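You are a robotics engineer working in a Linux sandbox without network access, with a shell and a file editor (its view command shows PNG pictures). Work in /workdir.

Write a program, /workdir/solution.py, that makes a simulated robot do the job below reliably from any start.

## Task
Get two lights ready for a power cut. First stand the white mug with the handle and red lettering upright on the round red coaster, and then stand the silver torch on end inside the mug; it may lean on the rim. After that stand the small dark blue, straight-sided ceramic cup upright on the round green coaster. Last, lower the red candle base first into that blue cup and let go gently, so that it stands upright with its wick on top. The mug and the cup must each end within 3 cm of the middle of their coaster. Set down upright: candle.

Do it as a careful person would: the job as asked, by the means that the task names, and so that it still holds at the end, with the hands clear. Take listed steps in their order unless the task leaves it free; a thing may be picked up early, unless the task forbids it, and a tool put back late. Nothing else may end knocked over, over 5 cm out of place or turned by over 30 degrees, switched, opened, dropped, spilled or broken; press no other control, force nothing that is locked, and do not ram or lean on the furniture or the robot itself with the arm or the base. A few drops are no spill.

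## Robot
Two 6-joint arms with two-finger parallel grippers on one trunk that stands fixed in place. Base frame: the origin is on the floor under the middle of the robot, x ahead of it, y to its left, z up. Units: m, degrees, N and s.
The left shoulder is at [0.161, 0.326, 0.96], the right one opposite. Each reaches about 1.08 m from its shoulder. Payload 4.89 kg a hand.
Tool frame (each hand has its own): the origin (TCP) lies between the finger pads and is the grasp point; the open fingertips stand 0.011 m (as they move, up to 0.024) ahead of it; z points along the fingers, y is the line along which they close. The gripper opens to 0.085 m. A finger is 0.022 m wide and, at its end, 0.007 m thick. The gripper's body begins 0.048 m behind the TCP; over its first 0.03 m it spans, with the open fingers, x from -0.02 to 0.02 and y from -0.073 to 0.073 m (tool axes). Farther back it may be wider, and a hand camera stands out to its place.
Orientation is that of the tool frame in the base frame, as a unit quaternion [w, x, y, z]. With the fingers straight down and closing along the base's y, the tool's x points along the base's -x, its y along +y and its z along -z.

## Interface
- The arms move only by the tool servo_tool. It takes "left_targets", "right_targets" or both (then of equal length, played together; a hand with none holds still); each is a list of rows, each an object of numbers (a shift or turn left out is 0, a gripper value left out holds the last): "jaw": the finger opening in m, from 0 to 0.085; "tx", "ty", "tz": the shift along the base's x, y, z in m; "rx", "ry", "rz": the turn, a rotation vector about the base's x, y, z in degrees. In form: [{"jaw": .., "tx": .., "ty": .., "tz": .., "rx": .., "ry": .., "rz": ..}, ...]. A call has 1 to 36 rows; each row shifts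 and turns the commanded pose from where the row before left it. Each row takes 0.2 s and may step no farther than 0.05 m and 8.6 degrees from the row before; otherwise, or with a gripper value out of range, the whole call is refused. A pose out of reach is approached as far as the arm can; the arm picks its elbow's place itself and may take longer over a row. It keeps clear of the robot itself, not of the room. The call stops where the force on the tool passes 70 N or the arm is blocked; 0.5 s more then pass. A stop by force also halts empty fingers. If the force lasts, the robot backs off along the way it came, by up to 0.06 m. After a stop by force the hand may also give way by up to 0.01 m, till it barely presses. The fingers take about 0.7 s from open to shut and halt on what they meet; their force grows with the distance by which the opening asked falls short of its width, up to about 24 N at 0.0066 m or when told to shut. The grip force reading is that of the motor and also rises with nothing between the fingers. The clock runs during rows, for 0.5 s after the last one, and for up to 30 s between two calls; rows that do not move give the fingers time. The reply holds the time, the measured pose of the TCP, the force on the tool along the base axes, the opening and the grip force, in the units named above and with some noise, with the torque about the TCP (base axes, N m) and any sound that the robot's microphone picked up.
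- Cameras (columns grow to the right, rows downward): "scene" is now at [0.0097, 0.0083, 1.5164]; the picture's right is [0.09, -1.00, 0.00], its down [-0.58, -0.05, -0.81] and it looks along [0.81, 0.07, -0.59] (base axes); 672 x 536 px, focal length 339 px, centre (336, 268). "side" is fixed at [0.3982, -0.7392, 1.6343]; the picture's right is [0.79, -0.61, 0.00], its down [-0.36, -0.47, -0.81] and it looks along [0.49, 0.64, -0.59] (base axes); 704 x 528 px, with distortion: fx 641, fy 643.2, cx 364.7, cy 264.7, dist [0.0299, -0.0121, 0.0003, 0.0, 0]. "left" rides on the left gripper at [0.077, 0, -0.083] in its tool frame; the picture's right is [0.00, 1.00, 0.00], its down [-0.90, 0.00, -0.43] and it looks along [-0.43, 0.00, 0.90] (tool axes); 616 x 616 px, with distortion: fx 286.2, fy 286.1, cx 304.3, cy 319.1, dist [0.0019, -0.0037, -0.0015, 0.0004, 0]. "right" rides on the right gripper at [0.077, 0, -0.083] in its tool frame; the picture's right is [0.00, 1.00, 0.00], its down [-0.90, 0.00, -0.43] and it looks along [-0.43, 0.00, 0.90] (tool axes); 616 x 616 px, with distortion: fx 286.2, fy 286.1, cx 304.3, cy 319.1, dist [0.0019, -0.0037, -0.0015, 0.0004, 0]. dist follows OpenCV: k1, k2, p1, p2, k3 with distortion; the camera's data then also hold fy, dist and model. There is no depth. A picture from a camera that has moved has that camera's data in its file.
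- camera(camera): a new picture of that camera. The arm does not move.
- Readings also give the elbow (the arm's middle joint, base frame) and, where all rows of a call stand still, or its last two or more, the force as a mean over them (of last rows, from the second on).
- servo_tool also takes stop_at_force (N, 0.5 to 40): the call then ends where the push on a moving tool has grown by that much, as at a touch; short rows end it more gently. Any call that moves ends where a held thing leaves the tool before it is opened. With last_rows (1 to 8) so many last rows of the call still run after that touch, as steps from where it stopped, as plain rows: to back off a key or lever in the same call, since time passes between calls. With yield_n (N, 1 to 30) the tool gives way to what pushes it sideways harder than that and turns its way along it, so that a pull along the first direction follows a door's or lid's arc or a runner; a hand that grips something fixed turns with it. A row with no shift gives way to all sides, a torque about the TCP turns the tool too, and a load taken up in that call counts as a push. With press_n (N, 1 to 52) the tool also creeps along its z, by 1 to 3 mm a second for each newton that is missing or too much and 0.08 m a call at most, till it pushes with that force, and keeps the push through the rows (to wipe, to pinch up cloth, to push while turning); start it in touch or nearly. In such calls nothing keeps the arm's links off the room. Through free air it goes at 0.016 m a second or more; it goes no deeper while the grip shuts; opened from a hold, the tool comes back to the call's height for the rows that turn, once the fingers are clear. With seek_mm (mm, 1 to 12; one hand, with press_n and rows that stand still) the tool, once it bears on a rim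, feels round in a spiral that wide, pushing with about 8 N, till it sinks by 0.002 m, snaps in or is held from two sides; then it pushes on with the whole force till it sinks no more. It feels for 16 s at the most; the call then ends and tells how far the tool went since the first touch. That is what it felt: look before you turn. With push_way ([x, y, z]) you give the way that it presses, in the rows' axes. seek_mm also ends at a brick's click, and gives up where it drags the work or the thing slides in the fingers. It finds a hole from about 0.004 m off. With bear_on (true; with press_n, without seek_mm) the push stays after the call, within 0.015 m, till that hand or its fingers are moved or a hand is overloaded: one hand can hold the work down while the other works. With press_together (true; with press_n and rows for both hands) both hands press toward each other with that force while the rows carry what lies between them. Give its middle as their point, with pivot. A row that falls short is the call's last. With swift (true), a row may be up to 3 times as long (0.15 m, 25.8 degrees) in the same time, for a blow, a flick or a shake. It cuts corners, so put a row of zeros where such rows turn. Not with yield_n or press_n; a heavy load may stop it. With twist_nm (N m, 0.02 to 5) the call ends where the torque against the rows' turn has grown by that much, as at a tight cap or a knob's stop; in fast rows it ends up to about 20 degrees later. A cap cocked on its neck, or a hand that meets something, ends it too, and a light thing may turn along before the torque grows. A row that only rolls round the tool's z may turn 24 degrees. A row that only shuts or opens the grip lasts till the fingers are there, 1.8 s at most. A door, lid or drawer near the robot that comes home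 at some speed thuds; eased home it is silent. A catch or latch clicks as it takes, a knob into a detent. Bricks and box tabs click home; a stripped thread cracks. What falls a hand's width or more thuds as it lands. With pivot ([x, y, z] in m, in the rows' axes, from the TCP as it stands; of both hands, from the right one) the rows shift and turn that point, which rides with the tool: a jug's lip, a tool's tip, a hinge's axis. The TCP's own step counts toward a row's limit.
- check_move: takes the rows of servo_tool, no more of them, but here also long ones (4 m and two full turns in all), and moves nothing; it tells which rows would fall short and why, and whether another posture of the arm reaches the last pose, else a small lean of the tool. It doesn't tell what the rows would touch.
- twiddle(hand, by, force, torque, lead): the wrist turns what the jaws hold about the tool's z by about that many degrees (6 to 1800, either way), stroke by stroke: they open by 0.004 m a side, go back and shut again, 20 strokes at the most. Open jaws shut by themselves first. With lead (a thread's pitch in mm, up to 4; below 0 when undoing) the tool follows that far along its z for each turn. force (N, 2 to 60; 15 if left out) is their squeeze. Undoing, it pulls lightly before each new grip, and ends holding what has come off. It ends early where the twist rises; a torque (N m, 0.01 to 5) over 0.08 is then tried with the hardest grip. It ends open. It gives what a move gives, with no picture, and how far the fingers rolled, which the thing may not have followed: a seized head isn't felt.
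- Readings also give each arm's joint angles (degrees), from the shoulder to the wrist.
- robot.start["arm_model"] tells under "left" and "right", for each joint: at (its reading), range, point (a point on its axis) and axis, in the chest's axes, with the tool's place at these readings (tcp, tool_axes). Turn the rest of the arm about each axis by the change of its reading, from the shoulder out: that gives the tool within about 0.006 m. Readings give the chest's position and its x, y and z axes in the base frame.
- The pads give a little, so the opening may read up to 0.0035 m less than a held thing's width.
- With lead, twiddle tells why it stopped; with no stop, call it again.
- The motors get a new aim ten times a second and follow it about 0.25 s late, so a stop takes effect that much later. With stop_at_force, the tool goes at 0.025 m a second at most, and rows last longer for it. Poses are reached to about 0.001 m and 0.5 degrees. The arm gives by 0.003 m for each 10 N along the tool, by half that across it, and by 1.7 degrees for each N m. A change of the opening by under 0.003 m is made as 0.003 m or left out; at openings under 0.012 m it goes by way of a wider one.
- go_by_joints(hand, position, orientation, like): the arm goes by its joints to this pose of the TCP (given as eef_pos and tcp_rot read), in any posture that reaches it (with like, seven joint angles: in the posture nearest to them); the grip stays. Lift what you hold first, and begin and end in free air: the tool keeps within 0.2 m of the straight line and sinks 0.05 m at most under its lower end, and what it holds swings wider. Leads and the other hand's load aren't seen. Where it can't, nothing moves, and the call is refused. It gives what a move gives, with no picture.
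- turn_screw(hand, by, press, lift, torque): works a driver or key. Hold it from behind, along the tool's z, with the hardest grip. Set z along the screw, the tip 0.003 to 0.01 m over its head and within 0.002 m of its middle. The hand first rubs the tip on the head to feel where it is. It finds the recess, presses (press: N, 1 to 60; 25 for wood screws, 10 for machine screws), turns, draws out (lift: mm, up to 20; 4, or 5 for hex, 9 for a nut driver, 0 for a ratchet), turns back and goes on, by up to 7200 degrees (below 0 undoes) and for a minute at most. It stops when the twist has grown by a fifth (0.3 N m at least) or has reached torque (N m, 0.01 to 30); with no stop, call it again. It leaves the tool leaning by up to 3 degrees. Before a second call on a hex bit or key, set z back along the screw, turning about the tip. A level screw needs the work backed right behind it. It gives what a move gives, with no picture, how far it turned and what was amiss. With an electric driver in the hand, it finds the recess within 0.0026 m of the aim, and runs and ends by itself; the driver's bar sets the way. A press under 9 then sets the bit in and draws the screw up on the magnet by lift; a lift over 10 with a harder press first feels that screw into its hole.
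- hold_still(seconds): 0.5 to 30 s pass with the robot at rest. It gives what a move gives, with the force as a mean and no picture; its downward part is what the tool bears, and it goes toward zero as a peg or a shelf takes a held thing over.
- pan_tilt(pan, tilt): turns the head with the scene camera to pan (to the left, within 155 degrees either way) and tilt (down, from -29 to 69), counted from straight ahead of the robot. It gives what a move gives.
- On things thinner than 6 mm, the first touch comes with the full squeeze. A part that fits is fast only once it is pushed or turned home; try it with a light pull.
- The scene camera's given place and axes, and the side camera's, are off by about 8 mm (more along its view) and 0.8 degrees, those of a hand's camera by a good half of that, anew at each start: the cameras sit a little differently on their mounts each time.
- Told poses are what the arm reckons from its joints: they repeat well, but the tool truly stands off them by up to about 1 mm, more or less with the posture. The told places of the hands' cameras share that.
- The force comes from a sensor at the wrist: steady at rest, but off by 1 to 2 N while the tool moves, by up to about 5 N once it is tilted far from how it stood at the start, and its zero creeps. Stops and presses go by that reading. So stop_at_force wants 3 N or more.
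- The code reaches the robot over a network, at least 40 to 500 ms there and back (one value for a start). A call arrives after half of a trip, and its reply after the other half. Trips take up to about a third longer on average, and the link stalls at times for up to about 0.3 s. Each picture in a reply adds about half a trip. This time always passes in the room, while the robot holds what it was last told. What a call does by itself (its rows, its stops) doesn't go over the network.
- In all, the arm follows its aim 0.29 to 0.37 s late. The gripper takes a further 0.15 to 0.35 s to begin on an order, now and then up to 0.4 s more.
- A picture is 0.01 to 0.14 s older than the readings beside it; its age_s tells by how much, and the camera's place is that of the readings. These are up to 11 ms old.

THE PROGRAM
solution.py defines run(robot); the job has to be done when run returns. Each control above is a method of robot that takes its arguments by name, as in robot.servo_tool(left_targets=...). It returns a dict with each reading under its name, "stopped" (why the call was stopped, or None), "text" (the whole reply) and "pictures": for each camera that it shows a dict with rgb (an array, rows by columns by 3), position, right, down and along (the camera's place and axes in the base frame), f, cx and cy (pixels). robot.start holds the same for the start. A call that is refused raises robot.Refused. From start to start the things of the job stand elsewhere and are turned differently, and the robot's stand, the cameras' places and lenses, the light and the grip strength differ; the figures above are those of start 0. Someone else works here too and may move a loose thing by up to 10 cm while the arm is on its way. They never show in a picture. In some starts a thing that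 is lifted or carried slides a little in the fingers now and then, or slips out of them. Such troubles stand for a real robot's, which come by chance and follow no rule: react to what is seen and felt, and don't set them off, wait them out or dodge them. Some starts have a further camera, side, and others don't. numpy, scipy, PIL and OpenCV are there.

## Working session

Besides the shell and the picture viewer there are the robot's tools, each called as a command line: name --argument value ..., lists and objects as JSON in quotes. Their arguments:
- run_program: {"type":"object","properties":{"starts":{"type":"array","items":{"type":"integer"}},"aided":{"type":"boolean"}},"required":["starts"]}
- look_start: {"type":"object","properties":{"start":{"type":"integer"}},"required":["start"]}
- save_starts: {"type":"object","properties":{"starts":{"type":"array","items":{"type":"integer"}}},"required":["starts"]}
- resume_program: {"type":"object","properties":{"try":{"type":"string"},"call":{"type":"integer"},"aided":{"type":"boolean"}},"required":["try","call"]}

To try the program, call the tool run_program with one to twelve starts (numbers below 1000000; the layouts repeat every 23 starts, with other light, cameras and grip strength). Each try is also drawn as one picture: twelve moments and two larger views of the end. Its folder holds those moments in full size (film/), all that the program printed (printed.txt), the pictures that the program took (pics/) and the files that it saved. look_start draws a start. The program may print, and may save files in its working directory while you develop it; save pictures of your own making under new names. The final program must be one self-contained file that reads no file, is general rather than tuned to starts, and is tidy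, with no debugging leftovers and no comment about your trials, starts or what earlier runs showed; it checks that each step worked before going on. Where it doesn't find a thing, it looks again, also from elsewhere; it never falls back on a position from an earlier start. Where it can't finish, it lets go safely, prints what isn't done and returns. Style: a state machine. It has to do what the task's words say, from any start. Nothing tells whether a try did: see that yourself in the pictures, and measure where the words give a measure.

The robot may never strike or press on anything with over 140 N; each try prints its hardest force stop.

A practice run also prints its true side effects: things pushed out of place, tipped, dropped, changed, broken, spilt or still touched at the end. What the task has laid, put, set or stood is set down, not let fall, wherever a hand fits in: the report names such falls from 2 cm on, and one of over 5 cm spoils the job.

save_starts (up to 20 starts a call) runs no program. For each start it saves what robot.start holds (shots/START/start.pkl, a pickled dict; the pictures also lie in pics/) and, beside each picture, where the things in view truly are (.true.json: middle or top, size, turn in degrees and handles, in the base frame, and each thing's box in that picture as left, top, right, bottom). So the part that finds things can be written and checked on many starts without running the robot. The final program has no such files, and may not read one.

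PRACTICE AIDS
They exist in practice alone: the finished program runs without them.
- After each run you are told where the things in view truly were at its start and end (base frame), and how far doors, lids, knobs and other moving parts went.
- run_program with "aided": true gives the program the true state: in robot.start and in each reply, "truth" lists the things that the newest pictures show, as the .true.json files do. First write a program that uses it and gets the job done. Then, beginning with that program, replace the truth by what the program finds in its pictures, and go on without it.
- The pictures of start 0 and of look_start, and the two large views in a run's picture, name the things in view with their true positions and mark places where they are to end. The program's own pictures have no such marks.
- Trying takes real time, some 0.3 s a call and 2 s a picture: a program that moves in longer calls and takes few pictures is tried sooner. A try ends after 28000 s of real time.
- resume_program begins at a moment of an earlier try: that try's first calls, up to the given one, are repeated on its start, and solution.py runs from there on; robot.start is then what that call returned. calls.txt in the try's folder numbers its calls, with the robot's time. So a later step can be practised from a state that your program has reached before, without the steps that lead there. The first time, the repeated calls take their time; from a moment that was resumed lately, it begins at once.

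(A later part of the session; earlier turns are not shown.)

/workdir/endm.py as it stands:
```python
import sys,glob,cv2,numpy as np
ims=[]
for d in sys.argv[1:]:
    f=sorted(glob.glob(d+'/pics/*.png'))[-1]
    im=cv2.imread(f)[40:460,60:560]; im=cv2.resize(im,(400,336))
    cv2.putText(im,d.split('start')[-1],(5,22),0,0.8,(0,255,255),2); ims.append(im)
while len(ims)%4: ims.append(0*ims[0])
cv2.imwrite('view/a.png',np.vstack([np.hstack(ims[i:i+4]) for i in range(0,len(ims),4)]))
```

View /workdir/view/a.png

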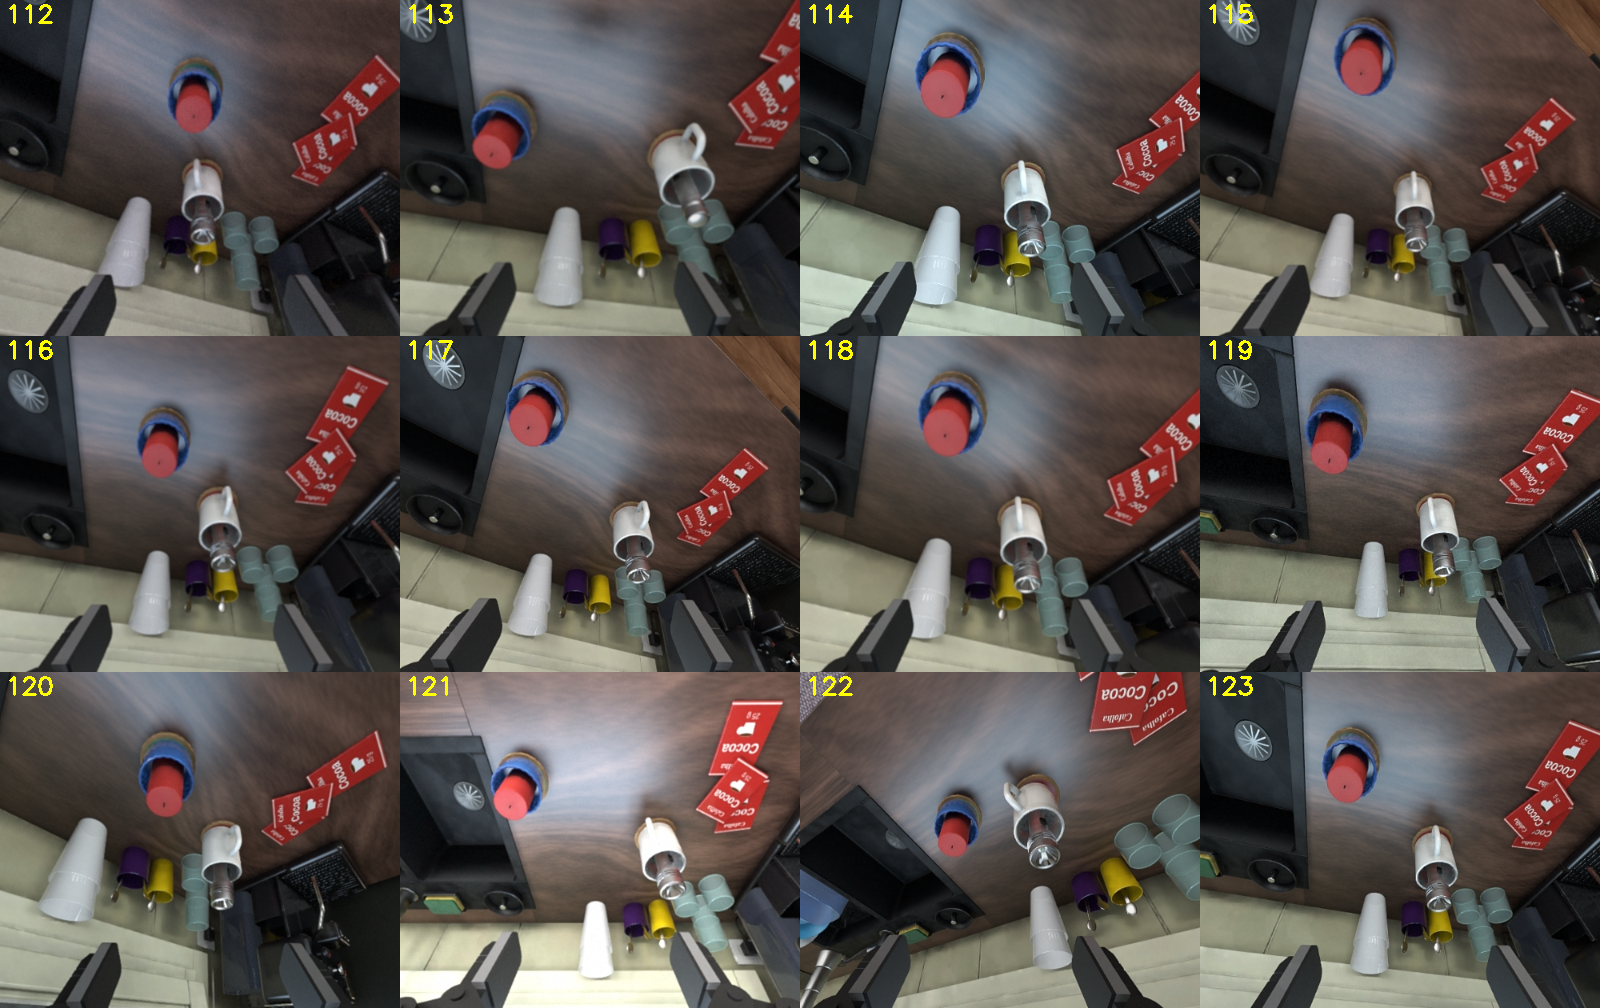

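run_program --starts '[124,125,126,127,128,129,130,131,132,133,134]'

```text
start 124: the program ran to its end; ended at 275 s after 100 calls; force stops 0; side effects: none; picture: runs/023_start124/film.png
truly, at the start (base frame, m): lettered mug middle [0.799, 0.216, 0.998], turned -118.0 degrees; coaster middle [0.993, -0.185, 0.913], turned 77.0 degrees; torch middle [0.663, -0.248, 0.932], turned -150.0 degrees; white mug top [0.808, 0.232, 0.955], turned -118.0 degrees; ramekin middle [1.042, -0.421, 0.933], turned 147.0 degrees; coaster middle [0.827, -0.384, 0.913], turned -7.0 degrees; pillar candle middle [0.679, -0.358, 0.955], turned 31.0 degrees; ramekin top [1.042, -0.421, 0.914], turned 147.0 degrees; fridge door middle [0.544, 0.728, 1.373], turned to 0.0 degrees (shut 0.0, open 110.0)
truly, at the end (base frame, m): lettered mug middle [0.983, -0.195, 0.965], turned -135.0 degrees; coaster middle [0.993, -0.185, 0.913], turned 77.0 degrees; torch middle [0.991, -0.183, 1.005], turned -2.0 degrees; white mug top [0.997, -0.182, 0.922], turned -135.0 degrees; ramekin middle [0.827, -0.382, 0.938], turned 130.0 degrees; coaster middle [0.827, -0.384, 0.913], turned -7.0 degrees; pillar candle middle [0.827, -0.383, 0.965], turned 31.0 degrees; ramekin top [0.827, -0.382, 0.92], turned 130.0 degrees; fridge door middle [0.544, 0.728, 1.373], turned to 0.0 degrees (shut 0.0, open 110.0); tall beaker middle [1.115, -0.291, 1.039], turned -90.0 degrees; tall beaker middle [1.115, -0.291, 0.985], turned -90.0 degrees; coffee spoon middle [1.102, -0.161, 0.978], turned 64.0 degrees; sink window handle middle [1.044, 0.041, 1.382], turned to 0.0 degrees (shut 0.0, open 180.0); sink window middle [1.081, -0.49, 1.498], turned to 11.5 degrees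 (shut 0.0, open 12.0); cocoa sachet middle [0.767, -0.031, 0.917], turned -115.0 degrees; coffee spoon middle [1.148, -0.187, 0.978], turned -116.0 degrees
truly, parts that move: fridge door turns from 0 (shut) to 110 (open) degrees: 0 at the start, 0 to 0 on the way, 0 at the end; steam knob turns from 0 (shut) to 90 (open) degrees: 0 at the start, 0 to 0 on the way, 0 at the end; coffee machine rinse key slides from 0 (shut) to 3 (open) mm: -0 at the start, -0 to -0 on the way, -0 at the end; coffee strength dial turns from 0 (shut) to 180 (open) degrees: 90 at the start, 90 to 90 on the way, 90 at the end; coffee machine power key slides from 0 (shut) to 3 (open) mm: -0 at the start, -0 to -0 on the way, -0 at the end; coffee machine espresso key slides from 0 (shut) to 3 (open) mm: -0 at the start, -0 to -0 on the way, -0 at the end; coffee machine long coffee key slides from 0 (shut) to 3 (open) mm: -0 at the start, -0 to -0 on the way, -0 at the end; sink window handle turns from 0 (shut) to 180 (open) degrees: 0 at the start, 0 to 0 on the way, 0 at the end

start 125: the program ran to its end; ended at 312 s after 102 calls; force stops 0; side effects: none; picture: runs/023_start125/film.png
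truly, at the start (base frame, m): lettered mug middle [0.799, 0.315, 0.998], turned -118.0 degrees; coaster middle [0.93, -0.134, 0.913], turned 146.0 degrees; torch middle [0.637, -0.211, 0.932], turned 18.0 degrees; white mug top [0.808, 0.332, 0.955], turned -118.0 degrees; ramekin middle [1.071, -0.322, 0.933], turned -48.0 degrees; coaster middle [0.807, -0.291, 0.913], turned -166.0 degrees; pillar candle middle [0.695, -0.343, 0.955], turned -29.0 degrees; ramekin top [1.071, -0.322, 0.914], turned -48.0 degrees; fridge door middle [0.545, 0.828, 1.373], turned to 0.0 degrees (shut 0.0, open 110.0)
truly, at the end (base frame, m): lettered mug middle [0.916, -0.143, 0.965], turned -154.0 degrees; coaster middle [0.93, -0.134, 0.913], turned 146.0 degrees; torch middle [0.93, -0.135, 1.005], turned -10.0 degrees; white mug top [0.933, -0.135, 0.922], turned -154.0 degrees; ramekin middle [0.808, -0.29, 0.938], turned -65.0 degrees; coaster middle [0.807, -0.291, 0.913], turned -166.0 degrees; pillar candle middle [0.809, -0.291, 0.965], turned -19.0 degrees; ramekin top [0.808, -0.29, 0.92], turned -65.0 degrees; fridge door middle [0.545, 0.828, 1.373], turned to 0.0 degrees (shut 0.0, open 110.0); tall beaker middle [1.115, -0.191, 1.039], turned -90.0 degrees; sink window middle [1.081, -0.391, 1.498], turned to 11.5 degrees (shut 0.0, open 12.0); tall beaker middle [1.115, -0.191, 0.985], turned -90.0 degrees; coffee spoon middle [1.102, -0.061, 0.978], turned 64.0 degrees; tap spout middle [0.96, -0.672, 1.203], turned to 0.0 degrees (shut -15.0, open 80.0)
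truly, parts that move: fridge door turns from 0 (shut) to 110 (open) degrees: 0 at the start, 0 to 0 on the way, 0 at the end; steam knob turns from 0 (shut) to 90 (open) degrees: 0 at the start, 0 to 0 on the way, 0 at the end; coffee machine rinse key slides from 0 (shut) to 3 (open) mm: -0 at the start, -0 to -0 on the way, -0 at the end; coffee strength dial turns from 0 (shut) to 180 (open) degrees: 90 at the start, 90 to 90 on the way, 90 at the end; coffee machine power key slides from 0 (shut) to 3 (open) mm: -0 at the start, -0 to -0 on the way, -0 at the end; coffee machine espresso key slides from 0 (shut) to 3 (open) mm: -0 at the start, -0 to -0 on the way, -0 at the end; coffee machine long coffee key slides from 0 (shut) to 3 (open) mm: -0 at the start, -0 to -0 on the way, -0 at the end; sink window turns from 0 (shut) to 12 (open) degrees: 11.5 at the start, 11.5 to 11.5 on the way, 11.5 at the end

start 126: the program ran to its end; ended at 287 s after 97 calls; force stops 0; side effects: none; picture: runs/023_start126/film.png
truly, at the start (base frame, m): lettered mug middle [0.799, 0.616, 0.998], turned -118.0 degrees; coaster middle [0.894, 0.204, 0.913], turned -99.0 degrees; torch middle [0.671, 0.165, 0.932], turned 37.0 degrees; white mug top [0.808, 0.632, 0.955], turned -118.0 degrees; ramekin middle [1.02, -0.021, 0.933], turned -142.0 degrees; coaster middle [0.841, 0.06, 0.913], turned -170.0 degrees; pillar candle middle [0.63, 0.041, 0.955], turned 135.0 degrees; ramekin top [1.02, -0.021, 0.914], turned -142.0 degrees
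truly, at the end (base frame, m): lettered mug middle [0.881, 0.191, 0.965], turned -138.0 degrees; coaster middle [0.894, 0.204, 0.913], turned -99.0 degrees; torch middle [0.893, 0.204, 1.005], turned -19.0 degrees; white mug top [0.895, 0.203, 0.922], turned -138.0 degrees; ramekin middle [0.841, 0.059, 0.938], turned -106.0 degrees; coaster middle [0.841, 0.06, 0.913], turned -170.0 degrees; pillar candle middle [0.842, 0.059, 0.965], turned 135.0 degrees; ramekin top [0.841, 0.059, 0.92], turned -106.0 degrees; sink window handle middle [1.044, 0.441, 1.382], turned to 0.0 degrees (shut 0.0, open 180.0); steam knob middle [0.845, 0.547, 1.15], turned to 0.0 degrees (shut 0.0, open 90.0); coffee machine rinse key middle [0.856, 0.577, 1.207], slid to -0.0 (shut 0.0, open 0.003); cocoa sachet middle [0.767, 0.369, 0.917], turned -115.0 degrees; cocoa sachet middle [0.683, 0.354, 0.912], turned -90.0 degrees; cocoa sachet middle [0.799, 0.402, 0.912], turned -82.0 degrees; tall beaker middle [1.115, 0.109, 1.039], turned -90.0 degrees; coffee strength dial middle [0.845, 0.632, 1.17], turned to 90.0 degrees (shut 0.0, open 180.0)
truly, parts that move: steam knob turns from 0 (shut) to 90 (open) degrees: 0 at the start, 0 to 0 on the way, 0 at the end; coffee machine rinse key slides from 0 (shut) to 3 (open) mm: -0 at the start, -0 to -0 on the way, -0 at the end; coffee strength dial turns from 0 (shut) to 180 (open) degrees: 90 at the start, 90 to 90 on the way, 90 at the end; coffee machine power key slides from 0 (shut) to 3 (open) mm: -0 at the start, -0 to -0 on the way, -0 at the end; coffee machine espresso key slides from 0 (shut) to 3 (open) mm: -0 at the start, -0 to -0 on the way, -0 at the end; coffee machine long coffee key slides from 0 (shut) to 3 (open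) mm: -0 at the start, -0 to -0 on the way, -0 at the end; fridge door turns from 0 (shut) to 110 (open) degrees: 0 at the start, 0 to 0 on the way, 0 at the end; sink window handle turns from 0 (shut) to 180 (open) degrees: 0 at the start, 0 to 0 on the way, 0 at the end

start 127: the program ran to its end; ended at 273 s after 97 calls; force stops 0; side effects: none; picture: runs/023_start127/film.png
truly, at the start (base frame, m): lettered mug middle [0.799, 0.216, 0.998], turned -118.0 degrees; coaster middle [0.864, -0.197, 0.913], turned 107.0 degrees; torch middle [0.757, -0.203, 0.932], turned -96.0 degrees; white mug top [0.808, 0.232, 0.955], turned -118.0 degrees; ramekin middle [0.96, -0.379, 0.933], turned 4.0 degrees; coaster middle [0.781, -0.37, 0.913], turned 29.0 degrees; pillar candle middle [0.65, -0.332, 0.955], turned -116.0 degrees; ramekin top [0.96, -0.379, 0.914], turned 4.0 degrees; fridge door middle [0.544, 0.728, 1.373], turned to 0.0 degrees (shut 0.0, open 110.0)
truly, at the end (base frame, m): lettered mug middle [0.85, -0.208, 0.965], turned -140.0 degrees; coaster middle [0.864, -0.197, 0.913], turned 107.0 degrees; torch middle [0.86, -0.196, 1.005], turned 1.0 degrees; white mug top [0.864, -0.196, 0.922], turned -140.0 degrees; ramekin middle [0.783, -0.371, 0.938], turned 5.0 degrees; coaster middle [0.781, -0.37, 0.913], turned 29.0 degrees; pillar candle middle [0.783, -0.372, 0.965], turned -126.0 degrees; ramekin top [0.783, -0.371, 0.92], turned 5.0 degrees; fridge door middle [0.544, 0.728, 1.373], turned to 0.0 degrees (shut 0.0, open 110.0); sink window middle [1.081, -0.49, 1.498], turned to 11.5 degrees (shut 0.0, open 12.0)
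truly, parts that move: fridge door turns from 0 (shut) to 110 (open) degrees: 0 at the start, 0 to 0 on the way, 0 at the end; steam knob turns from 0 (shut) to 90 (open) degrees: 0 at the start, 0 to 0 on the way, 0 at the end; coffee machine rinse key slides from 0 (shut) to 3 (open) mm: -0 at the start, -0 to -0 on the way, -0 at the end; coffee strength dial turns from 0 (shut) to 180 (open) degrees: 90 at the start, 90 to 90 on the way, 90 at the end; coffee machine power key slides from 0 (shut) to 3 (open) mm: -0 at the start, -0 to -0 on the way, -0 at the end; coffee machine espresso key slides from 0 (shut) to 3 (open) mm: -0 at the start, -0 to -0 on the way, -0 at the end; coffee machine long coffee key slides from 0 (shut) to 3 (open) mm: -0 at the start, -0 to -0 on the way, -0 at the end; sink window turns from 0 (shut) to 12 (open) degrees: 11.5 at the start, 11.5 to 11.5 on the way, 11.5 at the end

start 128: the program ran to its end; ended at 322 s after 107 calls; force stops 0; side effects: none; picture: runs/023_start128/film.png
truly, at the start (base frame, m): lettered mug middle [0.849, 0.266, 0.998], turned -118.0 degrees; coaster middle [0.953, -0.144, 0.913], turned 53.0 degrees; torch middle [0.691, -0.224, 0.932], turned 45.0 degrees; white mug top [0.858, 0.282, 0.955], turned -118.0 degrees; ramekin middle [1.007, -0.36, 0.933], turned -132.0 degrees; coaster middle [0.888, -0.358, 0.913], turned 89.0 degrees; pillar candle middle [0.733, -0.394, 0.955], turned -6.0 degrees; ramekin top [1.007, -0.36, 0.914], turned -132.0 degrees; fridge door middle [0.594, 0.778, 1.373], turned to 0.0 degrees (shut 0.0, open 110.0)
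truly, at the end (base frame, m): lettered mug middle [0.936, -0.152, 0.965], turned -157.0 degrees; coaster middle [0.953, -0.144, 0.913], turned 53.0 degrees; torch middle [0.952, -0.144, 1.005], turned 2.0 degrees; white mug top [0.953, -0.144, 0.922], turned -157.0 degrees; ramekin middle [0.888, -0.358, 0.938], turned -133.0 degrees; coaster middle [0.888, -0.358, 0.913], turned 89.0 degrees; pillar candle middle [0.888, -0.359, 0.965], turned -6.0 degrees; ramekin top [0.888, -0.358, 0.92], turned -133.0 degrees; fridge door middle [0.594, 0.778, 1.373], turned to 0.0 degrees (shut 0.0, open 110.0); tall beaker middle [1.165, -0.241, 1.039], turned -90.0 degrees; sink window middle [1.131, -0.44, 1.498], turned to 11.5 degrees (shut 0.0, open 12.0); tall beaker middle [1.165, -0.241, 0.985], turned -90.0 degrees; coffee spoon middle [1.152, -0.111, 0.978], turned 64.0 degrees
truly, parts that move: fridge door turns from 0 (shut) to 110 (open) degrees: 0 at the start, 0 to 0 on the way, 0 at the end; steam knob turns from 0 (shut) to 90 (open) degrees: 0 at the start, 0 to 0 on the way, 0 at the end; coffee machine rinse key slides from 0 (shut) to 3 (open) mm: -0 at the start, -0 to -0 on the way, -0 at the end; coffee strength dial turns from 0 (shut) to 180 (open) degrees: 90 at the start, 90 to 90 on the way, 90 at the end; coffee machine power key slides from 0 (shut) to 3 (open) mm: -0 at the start, -0 to -0 on the way, -0 at the end; coffee machine espresso key slides from 0 (shut) to 3 (open) mm: -0 at the start, -0 to -0 on the way, -0 at the end; coffee machine long coffee key slides from 0 (shut) to 3 (open) mm: -0 at the start, -0 to -0 on the way, -0 at the end; tap spout turns from -15 (shut) to 80 (open) degrees: 0 at the start, 0 to 0 on the way,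 0 at the end

start 129: the program ran to its end; ended at 305 s after 109 calls; force stops 0; side effects: none; picture: runs/023_start129/film.png
truly, at the start (base frame, m): lettered mug middle [0.849, 0.365, 0.998], turned -118.0 degrees; coaster middle [1.015, -0.013, 0.913], turned 111.0 degrees; torch middle [0.799, -0.046, 0.932], turned -55.0 degrees; white mug top [0.858, 0.382, 0.955], turned -118.0 degrees; ramekin middle [1.025, -0.246, 0.933], turned 121.0 degrees; coaster middle [0.663, -0.167, 0.913], turned 8.0 degrees; pillar candle middle [0.65, -0.26, 0.955], turned 4.0 degrees; ramekin top [1.025, -0.246, 0.914], turned 121.0 degrees; fridge door middle [0.595, 0.878, 1.373], turned to 0.0 degrees (shut 0.0, open 110.0)
truly, at the end (base frame, m): lettered mug middle [1.007, -0.025, 0.965], turned -141.0 degrees; coaster middle [1.015, -0.013, 0.913], turned 111.0 degrees; torch middle [1.01, -0.018, 1.005], turned 31.0 degrees; white mug top [1.022, -0.014, 0.922], turned -141.0 degrees; ramekin middle [0.663, -0.168, 0.938], turned 132.0 degrees; coaster middle [0.663, -0.167, 0.913], turned 9.0 degrees; pillar candle middle [0.66, -0.169, 0.965], turned 145.0 degrees; ramekin top [0.663, -0.168, 0.92], turned 132.0 degrees; fridge door middle [0.595, 0.878, 1.373], turned to 0.0 degrees (shut 0.0, open 110.0)
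truly, parts that move: fridge door turns from 0 (shut) to 110 (open) degrees: 0 at the start, 0 to 0 on the way, 0 at the end; steam knob turns from 0 (shut) to 90 (open) degrees: 0 at the start, 0 to 0 on the way, 0 at the end; coffee machine rinse key slides from 0 (shut) to 3 (open) mm: -0 at the start, -0 to -0 on the way, -0 at the end; coffee strength dial turns from 0 (shut) to 180 (open) degrees: 90 at the start, 90 to 90 on the way, 90 at the end; coffee machine power key slides from 0 (shut) to 3 (open) mm: -0 at the start, -0 to -0 on the way, -0 at the end; coffee machine espresso key slides from 0 (shut) to 3 (open) mm: -0 at the start, -0 to -0 on the way, -0 at the end; bean hopper lid turns from 0 (shut) to 88 (open) degrees: -0 at the start, -0 to -0 on the way, -0 at the end; coffee machine long coffee key slides from 0 (shut) to 3 (open) mm: -0 at the start, -0 to -0 on the way, -0 at the end

start 130: the program ran to its end; ended at 267 s after 100 calls; force stops 0; side effects: none; picture: runs/023_start130/film.png
truly, at the start (base frame, m): lettered mug middle [0.799, 0.215, 0.998], turned -118.0 degrees; coaster middle [0.853, -0.175, 0.913], turned -102.0 degrees; torch middle [0.697, -0.155, 0.932], turned -14.0 degrees; white mug top [0.808, 0.232, 0.955], turned -118.0 degrees; ramekin middle [0.949, -0.368, 0.933], turned 112.0 degrees; coaster middle [0.828, -0.429, 0.913], turned 171.0 degrees; pillar candle middle [0.699, -0.386, 0.955], turned -88.0 degrees; ramekin top [0.949, -0.368, 0.914], turned 112.0 degrees; fridge door middle [0.545, 0.728, 1.373], turned to 0.0 degrees (shut 0.0, open 110.0); white wine bottle middle [0.624, 0.815, 1.039], turned -94.0 degrees; cocoa sachet middle [0.683, -0.046, 0.912],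 turned -90.0 degrees
truly, at the end (base frame, m): lettered mug middle [0.843, -0.188, 0.965], turned -130.0 degrees; coaster middle [0.853, -0.175, 0.913], turned -102.0 degrees; torch middle [0.849, -0.172, 1.004], turned 20.0 degrees; white mug top [0.855, -0.174, 0.922], turned -130.0 degrees; ramekin middle [0.831, -0.426, 0.938], turned 73.0 degrees; coaster middle [0.828, -0.429, 0.913], turned 171.0 degrees; pillar candle middle [0.831, -0.426, 0.965], turned -88.0 degrees; ramekin top [0.831, -0.426, 0.92], turned 73.0 degrees; fridge door middle [0.545, 0.728, 1.373], turned to 0.0 degrees (shut 0.0, open 110.0); sink window middle [1.081, -0.491, 1.498], turned to 11.5 degrees (shut 0.0, open 12.0); white wine bottle middle [0.624, 0.815, 1.039], turned -94.0 degrees
truly, parts that move: fridge door turns from 0 (shut) to 110 (open) degrees: 0 at the start, 0 to 0 on the way, 0 at the end; steam knob turns from 0 (shut) to 90 (open) degrees: 0 at the start, 0 to 0 on the way, 0 at the end; coffee strength dial turns from 0 (shut) to 180 (open) degrees: 90 at the start, 90 to 90 on the way, 90 at the end; coffee machine rinse key slides from 0 (shut) to 3 (open) mm: -0 at the start, -0 to -0 on the way, -0 at the end; coffee machine power key slides from 0 (shut) to 3 (open) mm: -0 at the start, -0 to -0 on the way, -0 at the end; coffee machine espresso key slides from 0 (shut) to 3 (open) mm: -0 at the start, -0 to -0 on the way, -0 at the end; coffee machine long coffee key slides from 0 (shut) to 3 (open) mm: -0 at the start, -0 to -0 on the way, -0 at the end; tap spout turns from -15 (shut) to 80 (open) degrees: 0 at the start, 0 to 0 on the way, 0 at the end

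start 131: the program ran to its end; ended at 291 s after 102 calls; force stops 0; side effects: none; picture: runs/023_start131/film.png
truly, at the start (base frame, m): lettered mug middle [0.824, -0.377, 0.998], turned -163.0 degrees; coaster middle [0.697, -0.684, 0.913], turned -174.0 degrees; torch middle [0.439, -0.598, 0.932], turned -49.0 degrees; white mug top [0.842, -0.372, 0.955], turned -163.0 degrees; ramekin middle [0.604, -0.851, 0.933], turned 75.0 degrees; coaster middle [0.42, -0.745, 0.913], turned -35.0 degrees; pillar candle middle [0.252, -0.723, 0.955], turned 138.0 degrees; ramekin top [0.604, -0.851, 0.914], turned 75.0 degrees; cocoa sachet middle [0.556, -0.48, 0.912], turned -135.0 degrees
truly, at the end (base frame, m): lettered mug middle [0.68, -0.692, 0.965], turned -165.0 degrees; coaster middle [0.697, -0.684, 0.913], turned -174.0 degrees; torch middle [0.696, -0.687, 1.005], turned -40.0 degrees; white mug top [0.698, -0.687, 0.922], turned -165.0 degrees; ramekin middle [0.42, -0.746, 0.938], turned 65.0 degrees; coaster middle [0.42, -0.745, 0.913], turned -35.0 degrees; pillar candle middle [0.419, -0.746, 0.965], turned -71.0 degrees; ramekin top [0.42, -0.746, 0.92], turned 65.0 degrees; steam knob middle [0.808, -0.458, 1.15], turned to 0.0 degrees (shut 0.0, open 90.0); coffee machine rinse key middle [0.837, -0.445, 1.207], slid to -0.0 (shut 0.0, open 0.003); sink window handle middle [0.873, -0.673, 1.382], turned to 0.0 degrees (shut 0.0, open 180.0); cocoa sachet middle [0.626, -0.529, 0.917], turned -160.0 degrees; cocoa sachet middle [0.556, -0.48, 0.912], turned -135.0 degrees; coffee strength dial middle [0.868, -0.398, 1.17], turned to 90.0 degrees (shut 0.0, open 180.0); cocoa sachet middle [0.673, -0.528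, 0.912], turned -127.0 degrees
truly, parts that move: steam knob turns from 0 (shut) to 90 (open) degrees: 0 at the start, 0 to 0 on the way, 0 at the end; coffee machine rinse key slides from 0 (shut) to 3 (open) mm: -0 at the start, -0 to -0 on the way, -0 at the end; coffee strength dial turns from 0 (shut) to 180 (open) degrees: 90 at the start, 90 to 90 on the way, 90 at the end; coffee machine power key slides from 0 (shut) to 3 (open) mm: -0 at the start, -0 to -0 on the way, -0 at the end; coffee machine espresso key slides from 0 (shut) to 3 (open) mm: -0 at the start, -0 to -0 on the way, -0 at the end; coffee machine long coffee key slides from 0 (shut) to 3 (open) mm: -0 at the start, -0 to -0 on the way, -0 at the end; bean hopper lid turns from 0 (shut) to 88 (open) degrees: -0 at the start, -0 to -0 on the way, -0 at the end; sink window handle turns from 0 (shut) to 180 (open) degrees: 0 at the start, 0 to 0 on the way, 0 at the end

start 132: the program ran to its end; ended at 294 s after 107 calls; force stops 0; side effects: none; picture: runs/023_start132/film.png
truly, at the start (base frame, m): lettered mug middle [0.412, 0.859, 0.998], turned -73.0 degrees; coaster middle [0.737, 0.596, 0.913], turned 161.0 degrees; torch middle [0.59, 0.477, 0.932], turned -161.0 degrees; white mug top [0.407, 0.877, 0.955], turned -73.0 degrees; ramekin middle [0.927, 0.516, 0.933], turned -50.0 degrees; coaster middle [0.837, 0.384, 0.913], turned 87.0 degrees; pillar candle middle [0.65, 0.363, 0.955], turned 29.0 degrees; ramekin top [0.927, 0.516, 0.914], turned -50.0 degrees; cocoa sachet middle [0.515, 0.592, 0.912], turned -45.0 degrees; steam knob middle [0.493, 0.843, 1.15], turned to 0.0 degrees (shut 0.0, open 90.0)
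truly, at the end (base frame, m): lettered mug middle [0.727, 0.58, 0.965], turned -114.0 degrees; coaster middle [0.737, 0.596, 0.913], turned 161.0 degrees; torch middle [0.731, 0.598, 1.005], turned -16.0 degrees; white mug top [0.735, 0.597, 0.922], turned -114.0 degrees; ramekin middle [0.836, 0.384, 0.938], turned -78.0 degrees; coaster middle [0.837, 0.384, 0.913], turned 87.0 degrees; pillar candle middle [0.837, 0.385, 0.965], turned 34.0 degrees; ramekin top [0.836, 0.384, 0.92], turned -78.0 degrees
truly, parts that move: steam knob turns from 0 (shut) to 90 (open) degrees: 0 at the start, 0 to 0 on the way, 0 at the end; coffee machine rinse key slides from 0 (shut) to 3 (open) mm: -0 at the start, -0 to -0 on the way, -0 at the end; coffee strength dial turns from 0 (shut) to 180 (open) degrees: 90 at the start, 90 to 90 on the way, 90 at the end; coffee machine power key slides from 0 (shut) to 3 (open) mm: -0 at the start, -0 to -0 on the way, -0 at the end; coffee machine espresso key slides from 0 (shut) to 3 (open) mm: -0 at the start, -0 to -0 on the way, -0 at the end; bean hopper lid turns from 0 (shut) to 88 (open) degrees: -0 at the start, -0 to -0 on the way, -0 at the end; coffee machine long coffee key slides from 0 (shut) to 3 (open) mm: -0 at the start, -0 to -0 on the way, -0 at the end; tap spout turns from -15 (shut) to 80 (open) degrees: 0 at the start, 0 to 0 on the way, 0 at the end

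start 133: the program ran to its end; ended at 307 s after 101 calls; force stops 0; side effects: none; picture: runs/023_start133/film.png
truly, at the start (base frame, m): lettered mug middle [0.899, 0.216, 0.998], turned -118.0 degrees; coaster middle [0.908, -0.227, 0.913], turned 179.0 degrees; torch middle [0.756, -0.208, 0.932], turned 4.0 degrees; white mug top [0.908, 0.232, 0.955], turned -118.0 degrees; ramekin middle [1.087, -0.345, 0.933], turned 67.0 degrees; coaster middle [0.888, -0.401, 0.913], turned -131.0 degrees; pillar candle middle [0.741, -0.349, 0.955], turned -79.0 degrees; ramekin top [1.087, -0.345, 0.914], turned 67.0 degrees; fridge door middle [0.644, 0.728, 1.373], turned to 0.0 degrees (shut 0.0, open 110.0); cordial bottle middle [0.728, 0.715, 1.014], turned -93.0 degrees; white wine bottle middle [0.724, 0.815, 1.039], turned -94.0 degrees
truly, at the end (base frame, m): lettered mug middle [0.89, -0.235, 0.965], turned -149.0 degrees; coaster middle [0.908, -0.227, 0.913], turned 179.0 degrees; torch middle [0.902, -0.221, 1.004], turned -30.0 degrees; white mug top [0.906, -0.226, 0.922], turned -149.0 degrees; ramekin middle [0.886, -0.401, 0.938], turned 68.0 degrees; coaster middle [0.888, -0.401, 0.913], turned -131.0 degrees; pillar candle middle [0.885, -0.4, 0.965], turned -79.0 degrees; ramekin top [0.886, -0.401, 0.92], turned 68.0 degrees; fridge door middle [0.644, 0.728, 1.373], turned to 0.0 degrees (shut 0.0, open 110.0); cordial bottle middle [0.728, 0.715, 1.014], turned -93.0 degrees; white wine bottle middle [0.724, 0.815, 1.039], turned -94.0 degrees
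truly, parts that move: fridge door turns from 0 (shut) to 110 (open) degrees: 0 at the start, 0 to 0 on the way, 0 at the end; steam knob turns from 0 (shut) to 90 (open) degrees: 0 at the start, 0 to 0 on the way, 0 at the end; coffee machine rinse key slides from 0 (shut) to 3 (open) mm: -0 at the start, -0 to -0 on the way, -0 at the end; coffee strength dial turns from 0 (shut) to 180 (open) degrees: 90 at the start, 90 to 90 on the way, 90 at the end; coffee machine power key slides from 0 (shut) to 3 (open) mm: -0 at the start, -0 to -0 on the way, -0 at the end; coffee machine espresso key slides from 0 (shut) to 3 (open) mm: -0 at the start, -0 to -0 on the way, -0 at the end; coffee machine long coffee key slides from 0 (shut) to 3 (open) mm: -0 at the start, -0 to -0 on the way, -0 at the end

start 134: the program ran to its end; ended at 309 s after 104 calls; force stops 0; side effects: none; picture: runs/023_start134/film.png
truly, at the start (base frame, m): lettered mug middle [0.799, 0.315, 0.998], turned -118.0 degrees; coaster middle [0.883, -0.08, 0.913], turned 42.0 degrees; torch middle [0.654, -0.093, 0.932], turned 143.0 degrees; white mug top [0.808, 0.332, 0.955], turned -118.0 degrees; ramekin middle [1.046, -0.309, 0.933], turned 171.0 degrees; coaster middle [0.813, -0.236, 0.913], turned -131.0 degrees; pillar candle middle [0.607, -0.266, 0.955], turned 10.0 degrees; ramekin top [1.046, -0.309, 0.914], turned 171.0 degrees; fridge door middle [0.545, 0.828, 1.373], turned to 0.0 degrees (shut 0.0, open 110.0)
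truly, at the end (base frame, m): lettered mug middle [0.867, -0.087, 0.965], turned -156.0 degrees; coaster middle [0.883, -0.08, 0.913], turned 42.0 degrees; torch middle [0.88, -0.08, 1.005], turned 1.0 degrees; white mug top [0.884, -0.079, 0.922], turned -156.0 degrees; ramekin middle [0.812, -0.236, 0.938], turned 157.0 degrees; coaster middle [0.813, -0.236, 0.913], turned -131.0 degrees; pillar candle middle [0.812, -0.237, 0.965], turned 10.0 degrees; ramekin top [0.812, -0.236, 0.92], turned 157.0 degrees; fridge door middle [0.545, 0.828, 1.373], turned to 0.0 degrees (shut 0.0, open 110.0); sink window middle [1.081, -0.391, 1.498], turned to 11.5 degrees (shut 0.0, open 12.0)
truly, parts that move: fridge door turns from 0 (shut) to 110 (open) degrees: 0 at the start, 0 to 0 on the way, 0 at the end; steam knob turns from 0 (shut) to 90 (open) degrees: 0 at the start, 0 to 0 on the way, 0 at the end; coffee machine rinse key slides from 0 (shut) to 3 (open) mm: -0 at the start, -0 to -0 on the way, -0 at the end; coffee strength dial turns from 0 (shut) to 180 (open) degrees: 90 at the start, 90 to 90 on the way, 90 at the end; coffee machine power key slides from 0 (shut) to 3 (open) mm: -0 at the start, -0 to -0 on the way, -0 at the end; coffee machine espresso key slides from 0 (shut) to 3 (open) mm: -0 at the start, -0 to -0 on the way, -0 at the end; coffee machine long coffee key slides from 0 (shut) to 3 (open) mm: -0 at the start, -0 to -0 on the way, -0 at the end; sink window turns from 0 (shut) to 12 (open) degrees: 11.5 at the start, 11.5 to 11.5 on the way, 11.5 at the end
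```

```bash
cd /workdir && cat > allp.py <<'E'
import sys,glob,cv2,numpy as np,os
d=sys.argv[1]; fs=[f for f in sorted(glob.glob(d+'/pics/*.png')) if 'left' in f or 'right' in f]
lo,hi=(int(sys.argv[2]),int(sys.argv[3])) if len(sys.argv)>3 else (3,999)
ims=[]
for f in fs:
    n=int(os.path.basename(f)[:3])
    if not lo<=n<=hi: continue
    im=cv2.resize(cv2.imread(f),(200,200),interpolation=cv2.INTER_AREA)
    cv2.putText(im,os.path.basename(f)[:5],(3,14),0,0.5,(0,255,255),1); ims.append(im)
while len(ims)%8: ims.append(0*ims[0])
cv2.imwrite('view/a.png',np.vstack([np.hstack(ims[i:i+8]) for i in range(0,len(ims),8)]))
E
python allp.py runs/022_start120
```

```text
(no output)
```

View /workdir/view/a.png

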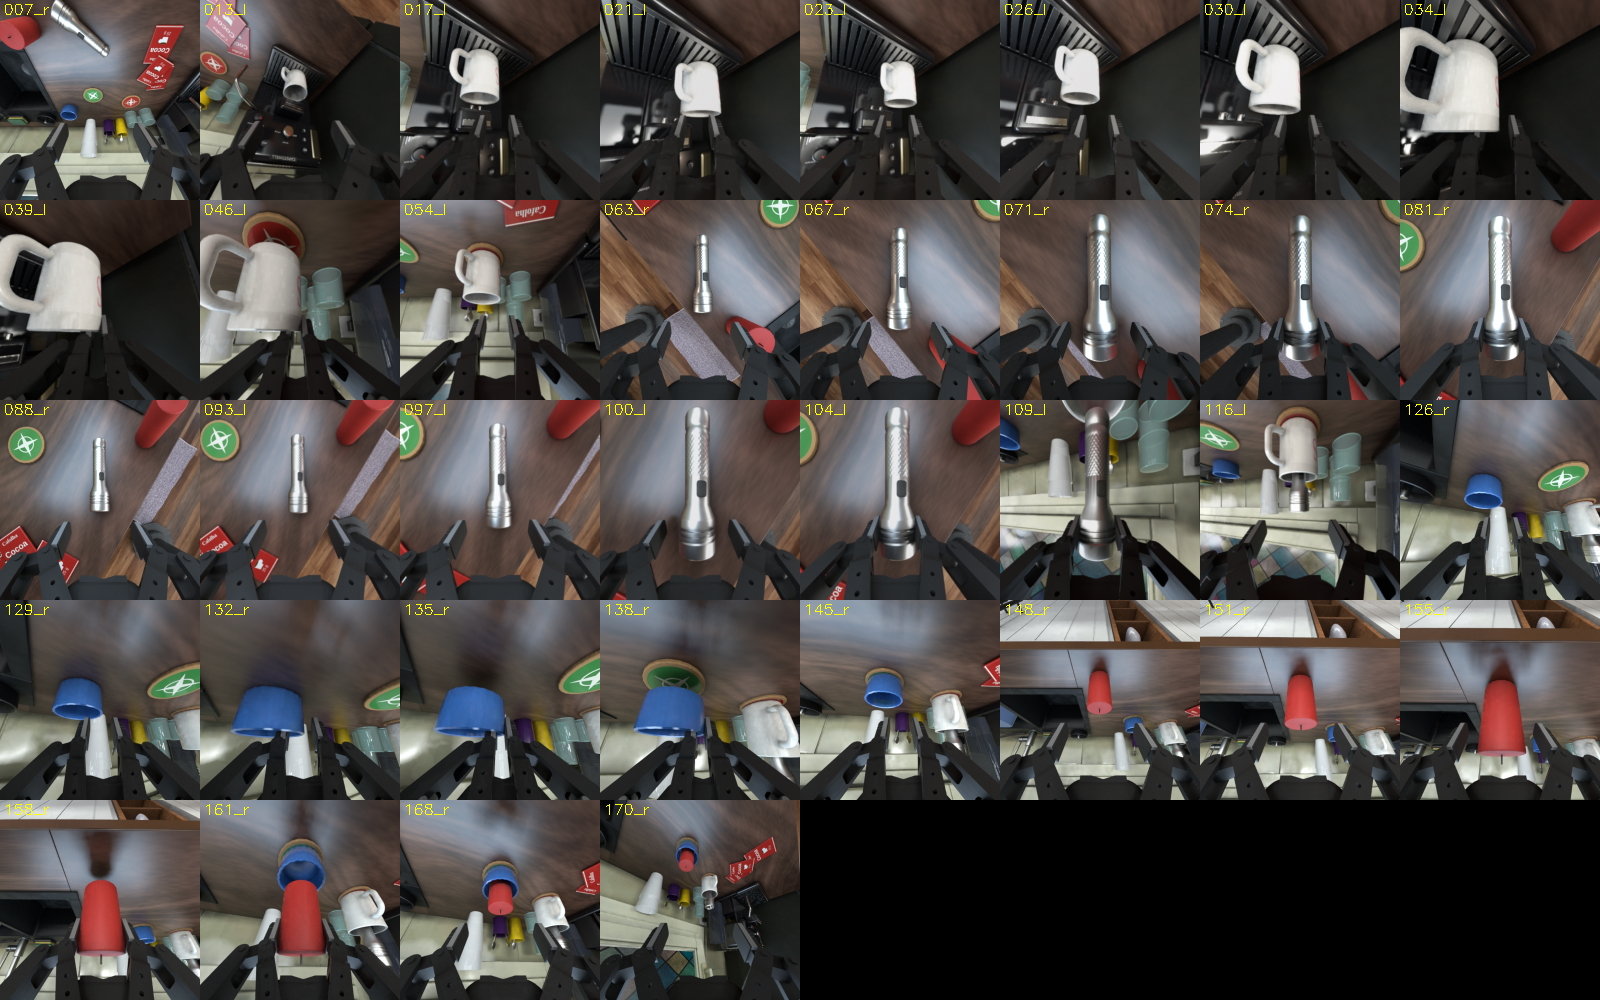

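```bash
cd /workdir; for d in runs/023_*; do echo -n "$(cat $d/printed.txt)"; done; python endm.py runs/023_* && cp view/a.png view/e.png && python allp.py runs/022_start116 && cp view/a.png view/b.png && python allp.py runs/022_start119 && cp view/a.png view/c.png && python allp.py runs/023_start129 && cp view/a.png view/d.png; for d in runs/022_* runs/023_*; do echo -n "${d##*start}:$(grep -c camera $d/calls.txt) "; done
```

```text
112:32 113:38 114:31 115:30 116:38 117:31 118:30 119:37 120:39 121:31 122:35 123:32 124:31 125:30 126:30 127:31 128:33 129:32 130:32 131:33 132:34 133:31 134:30 
```

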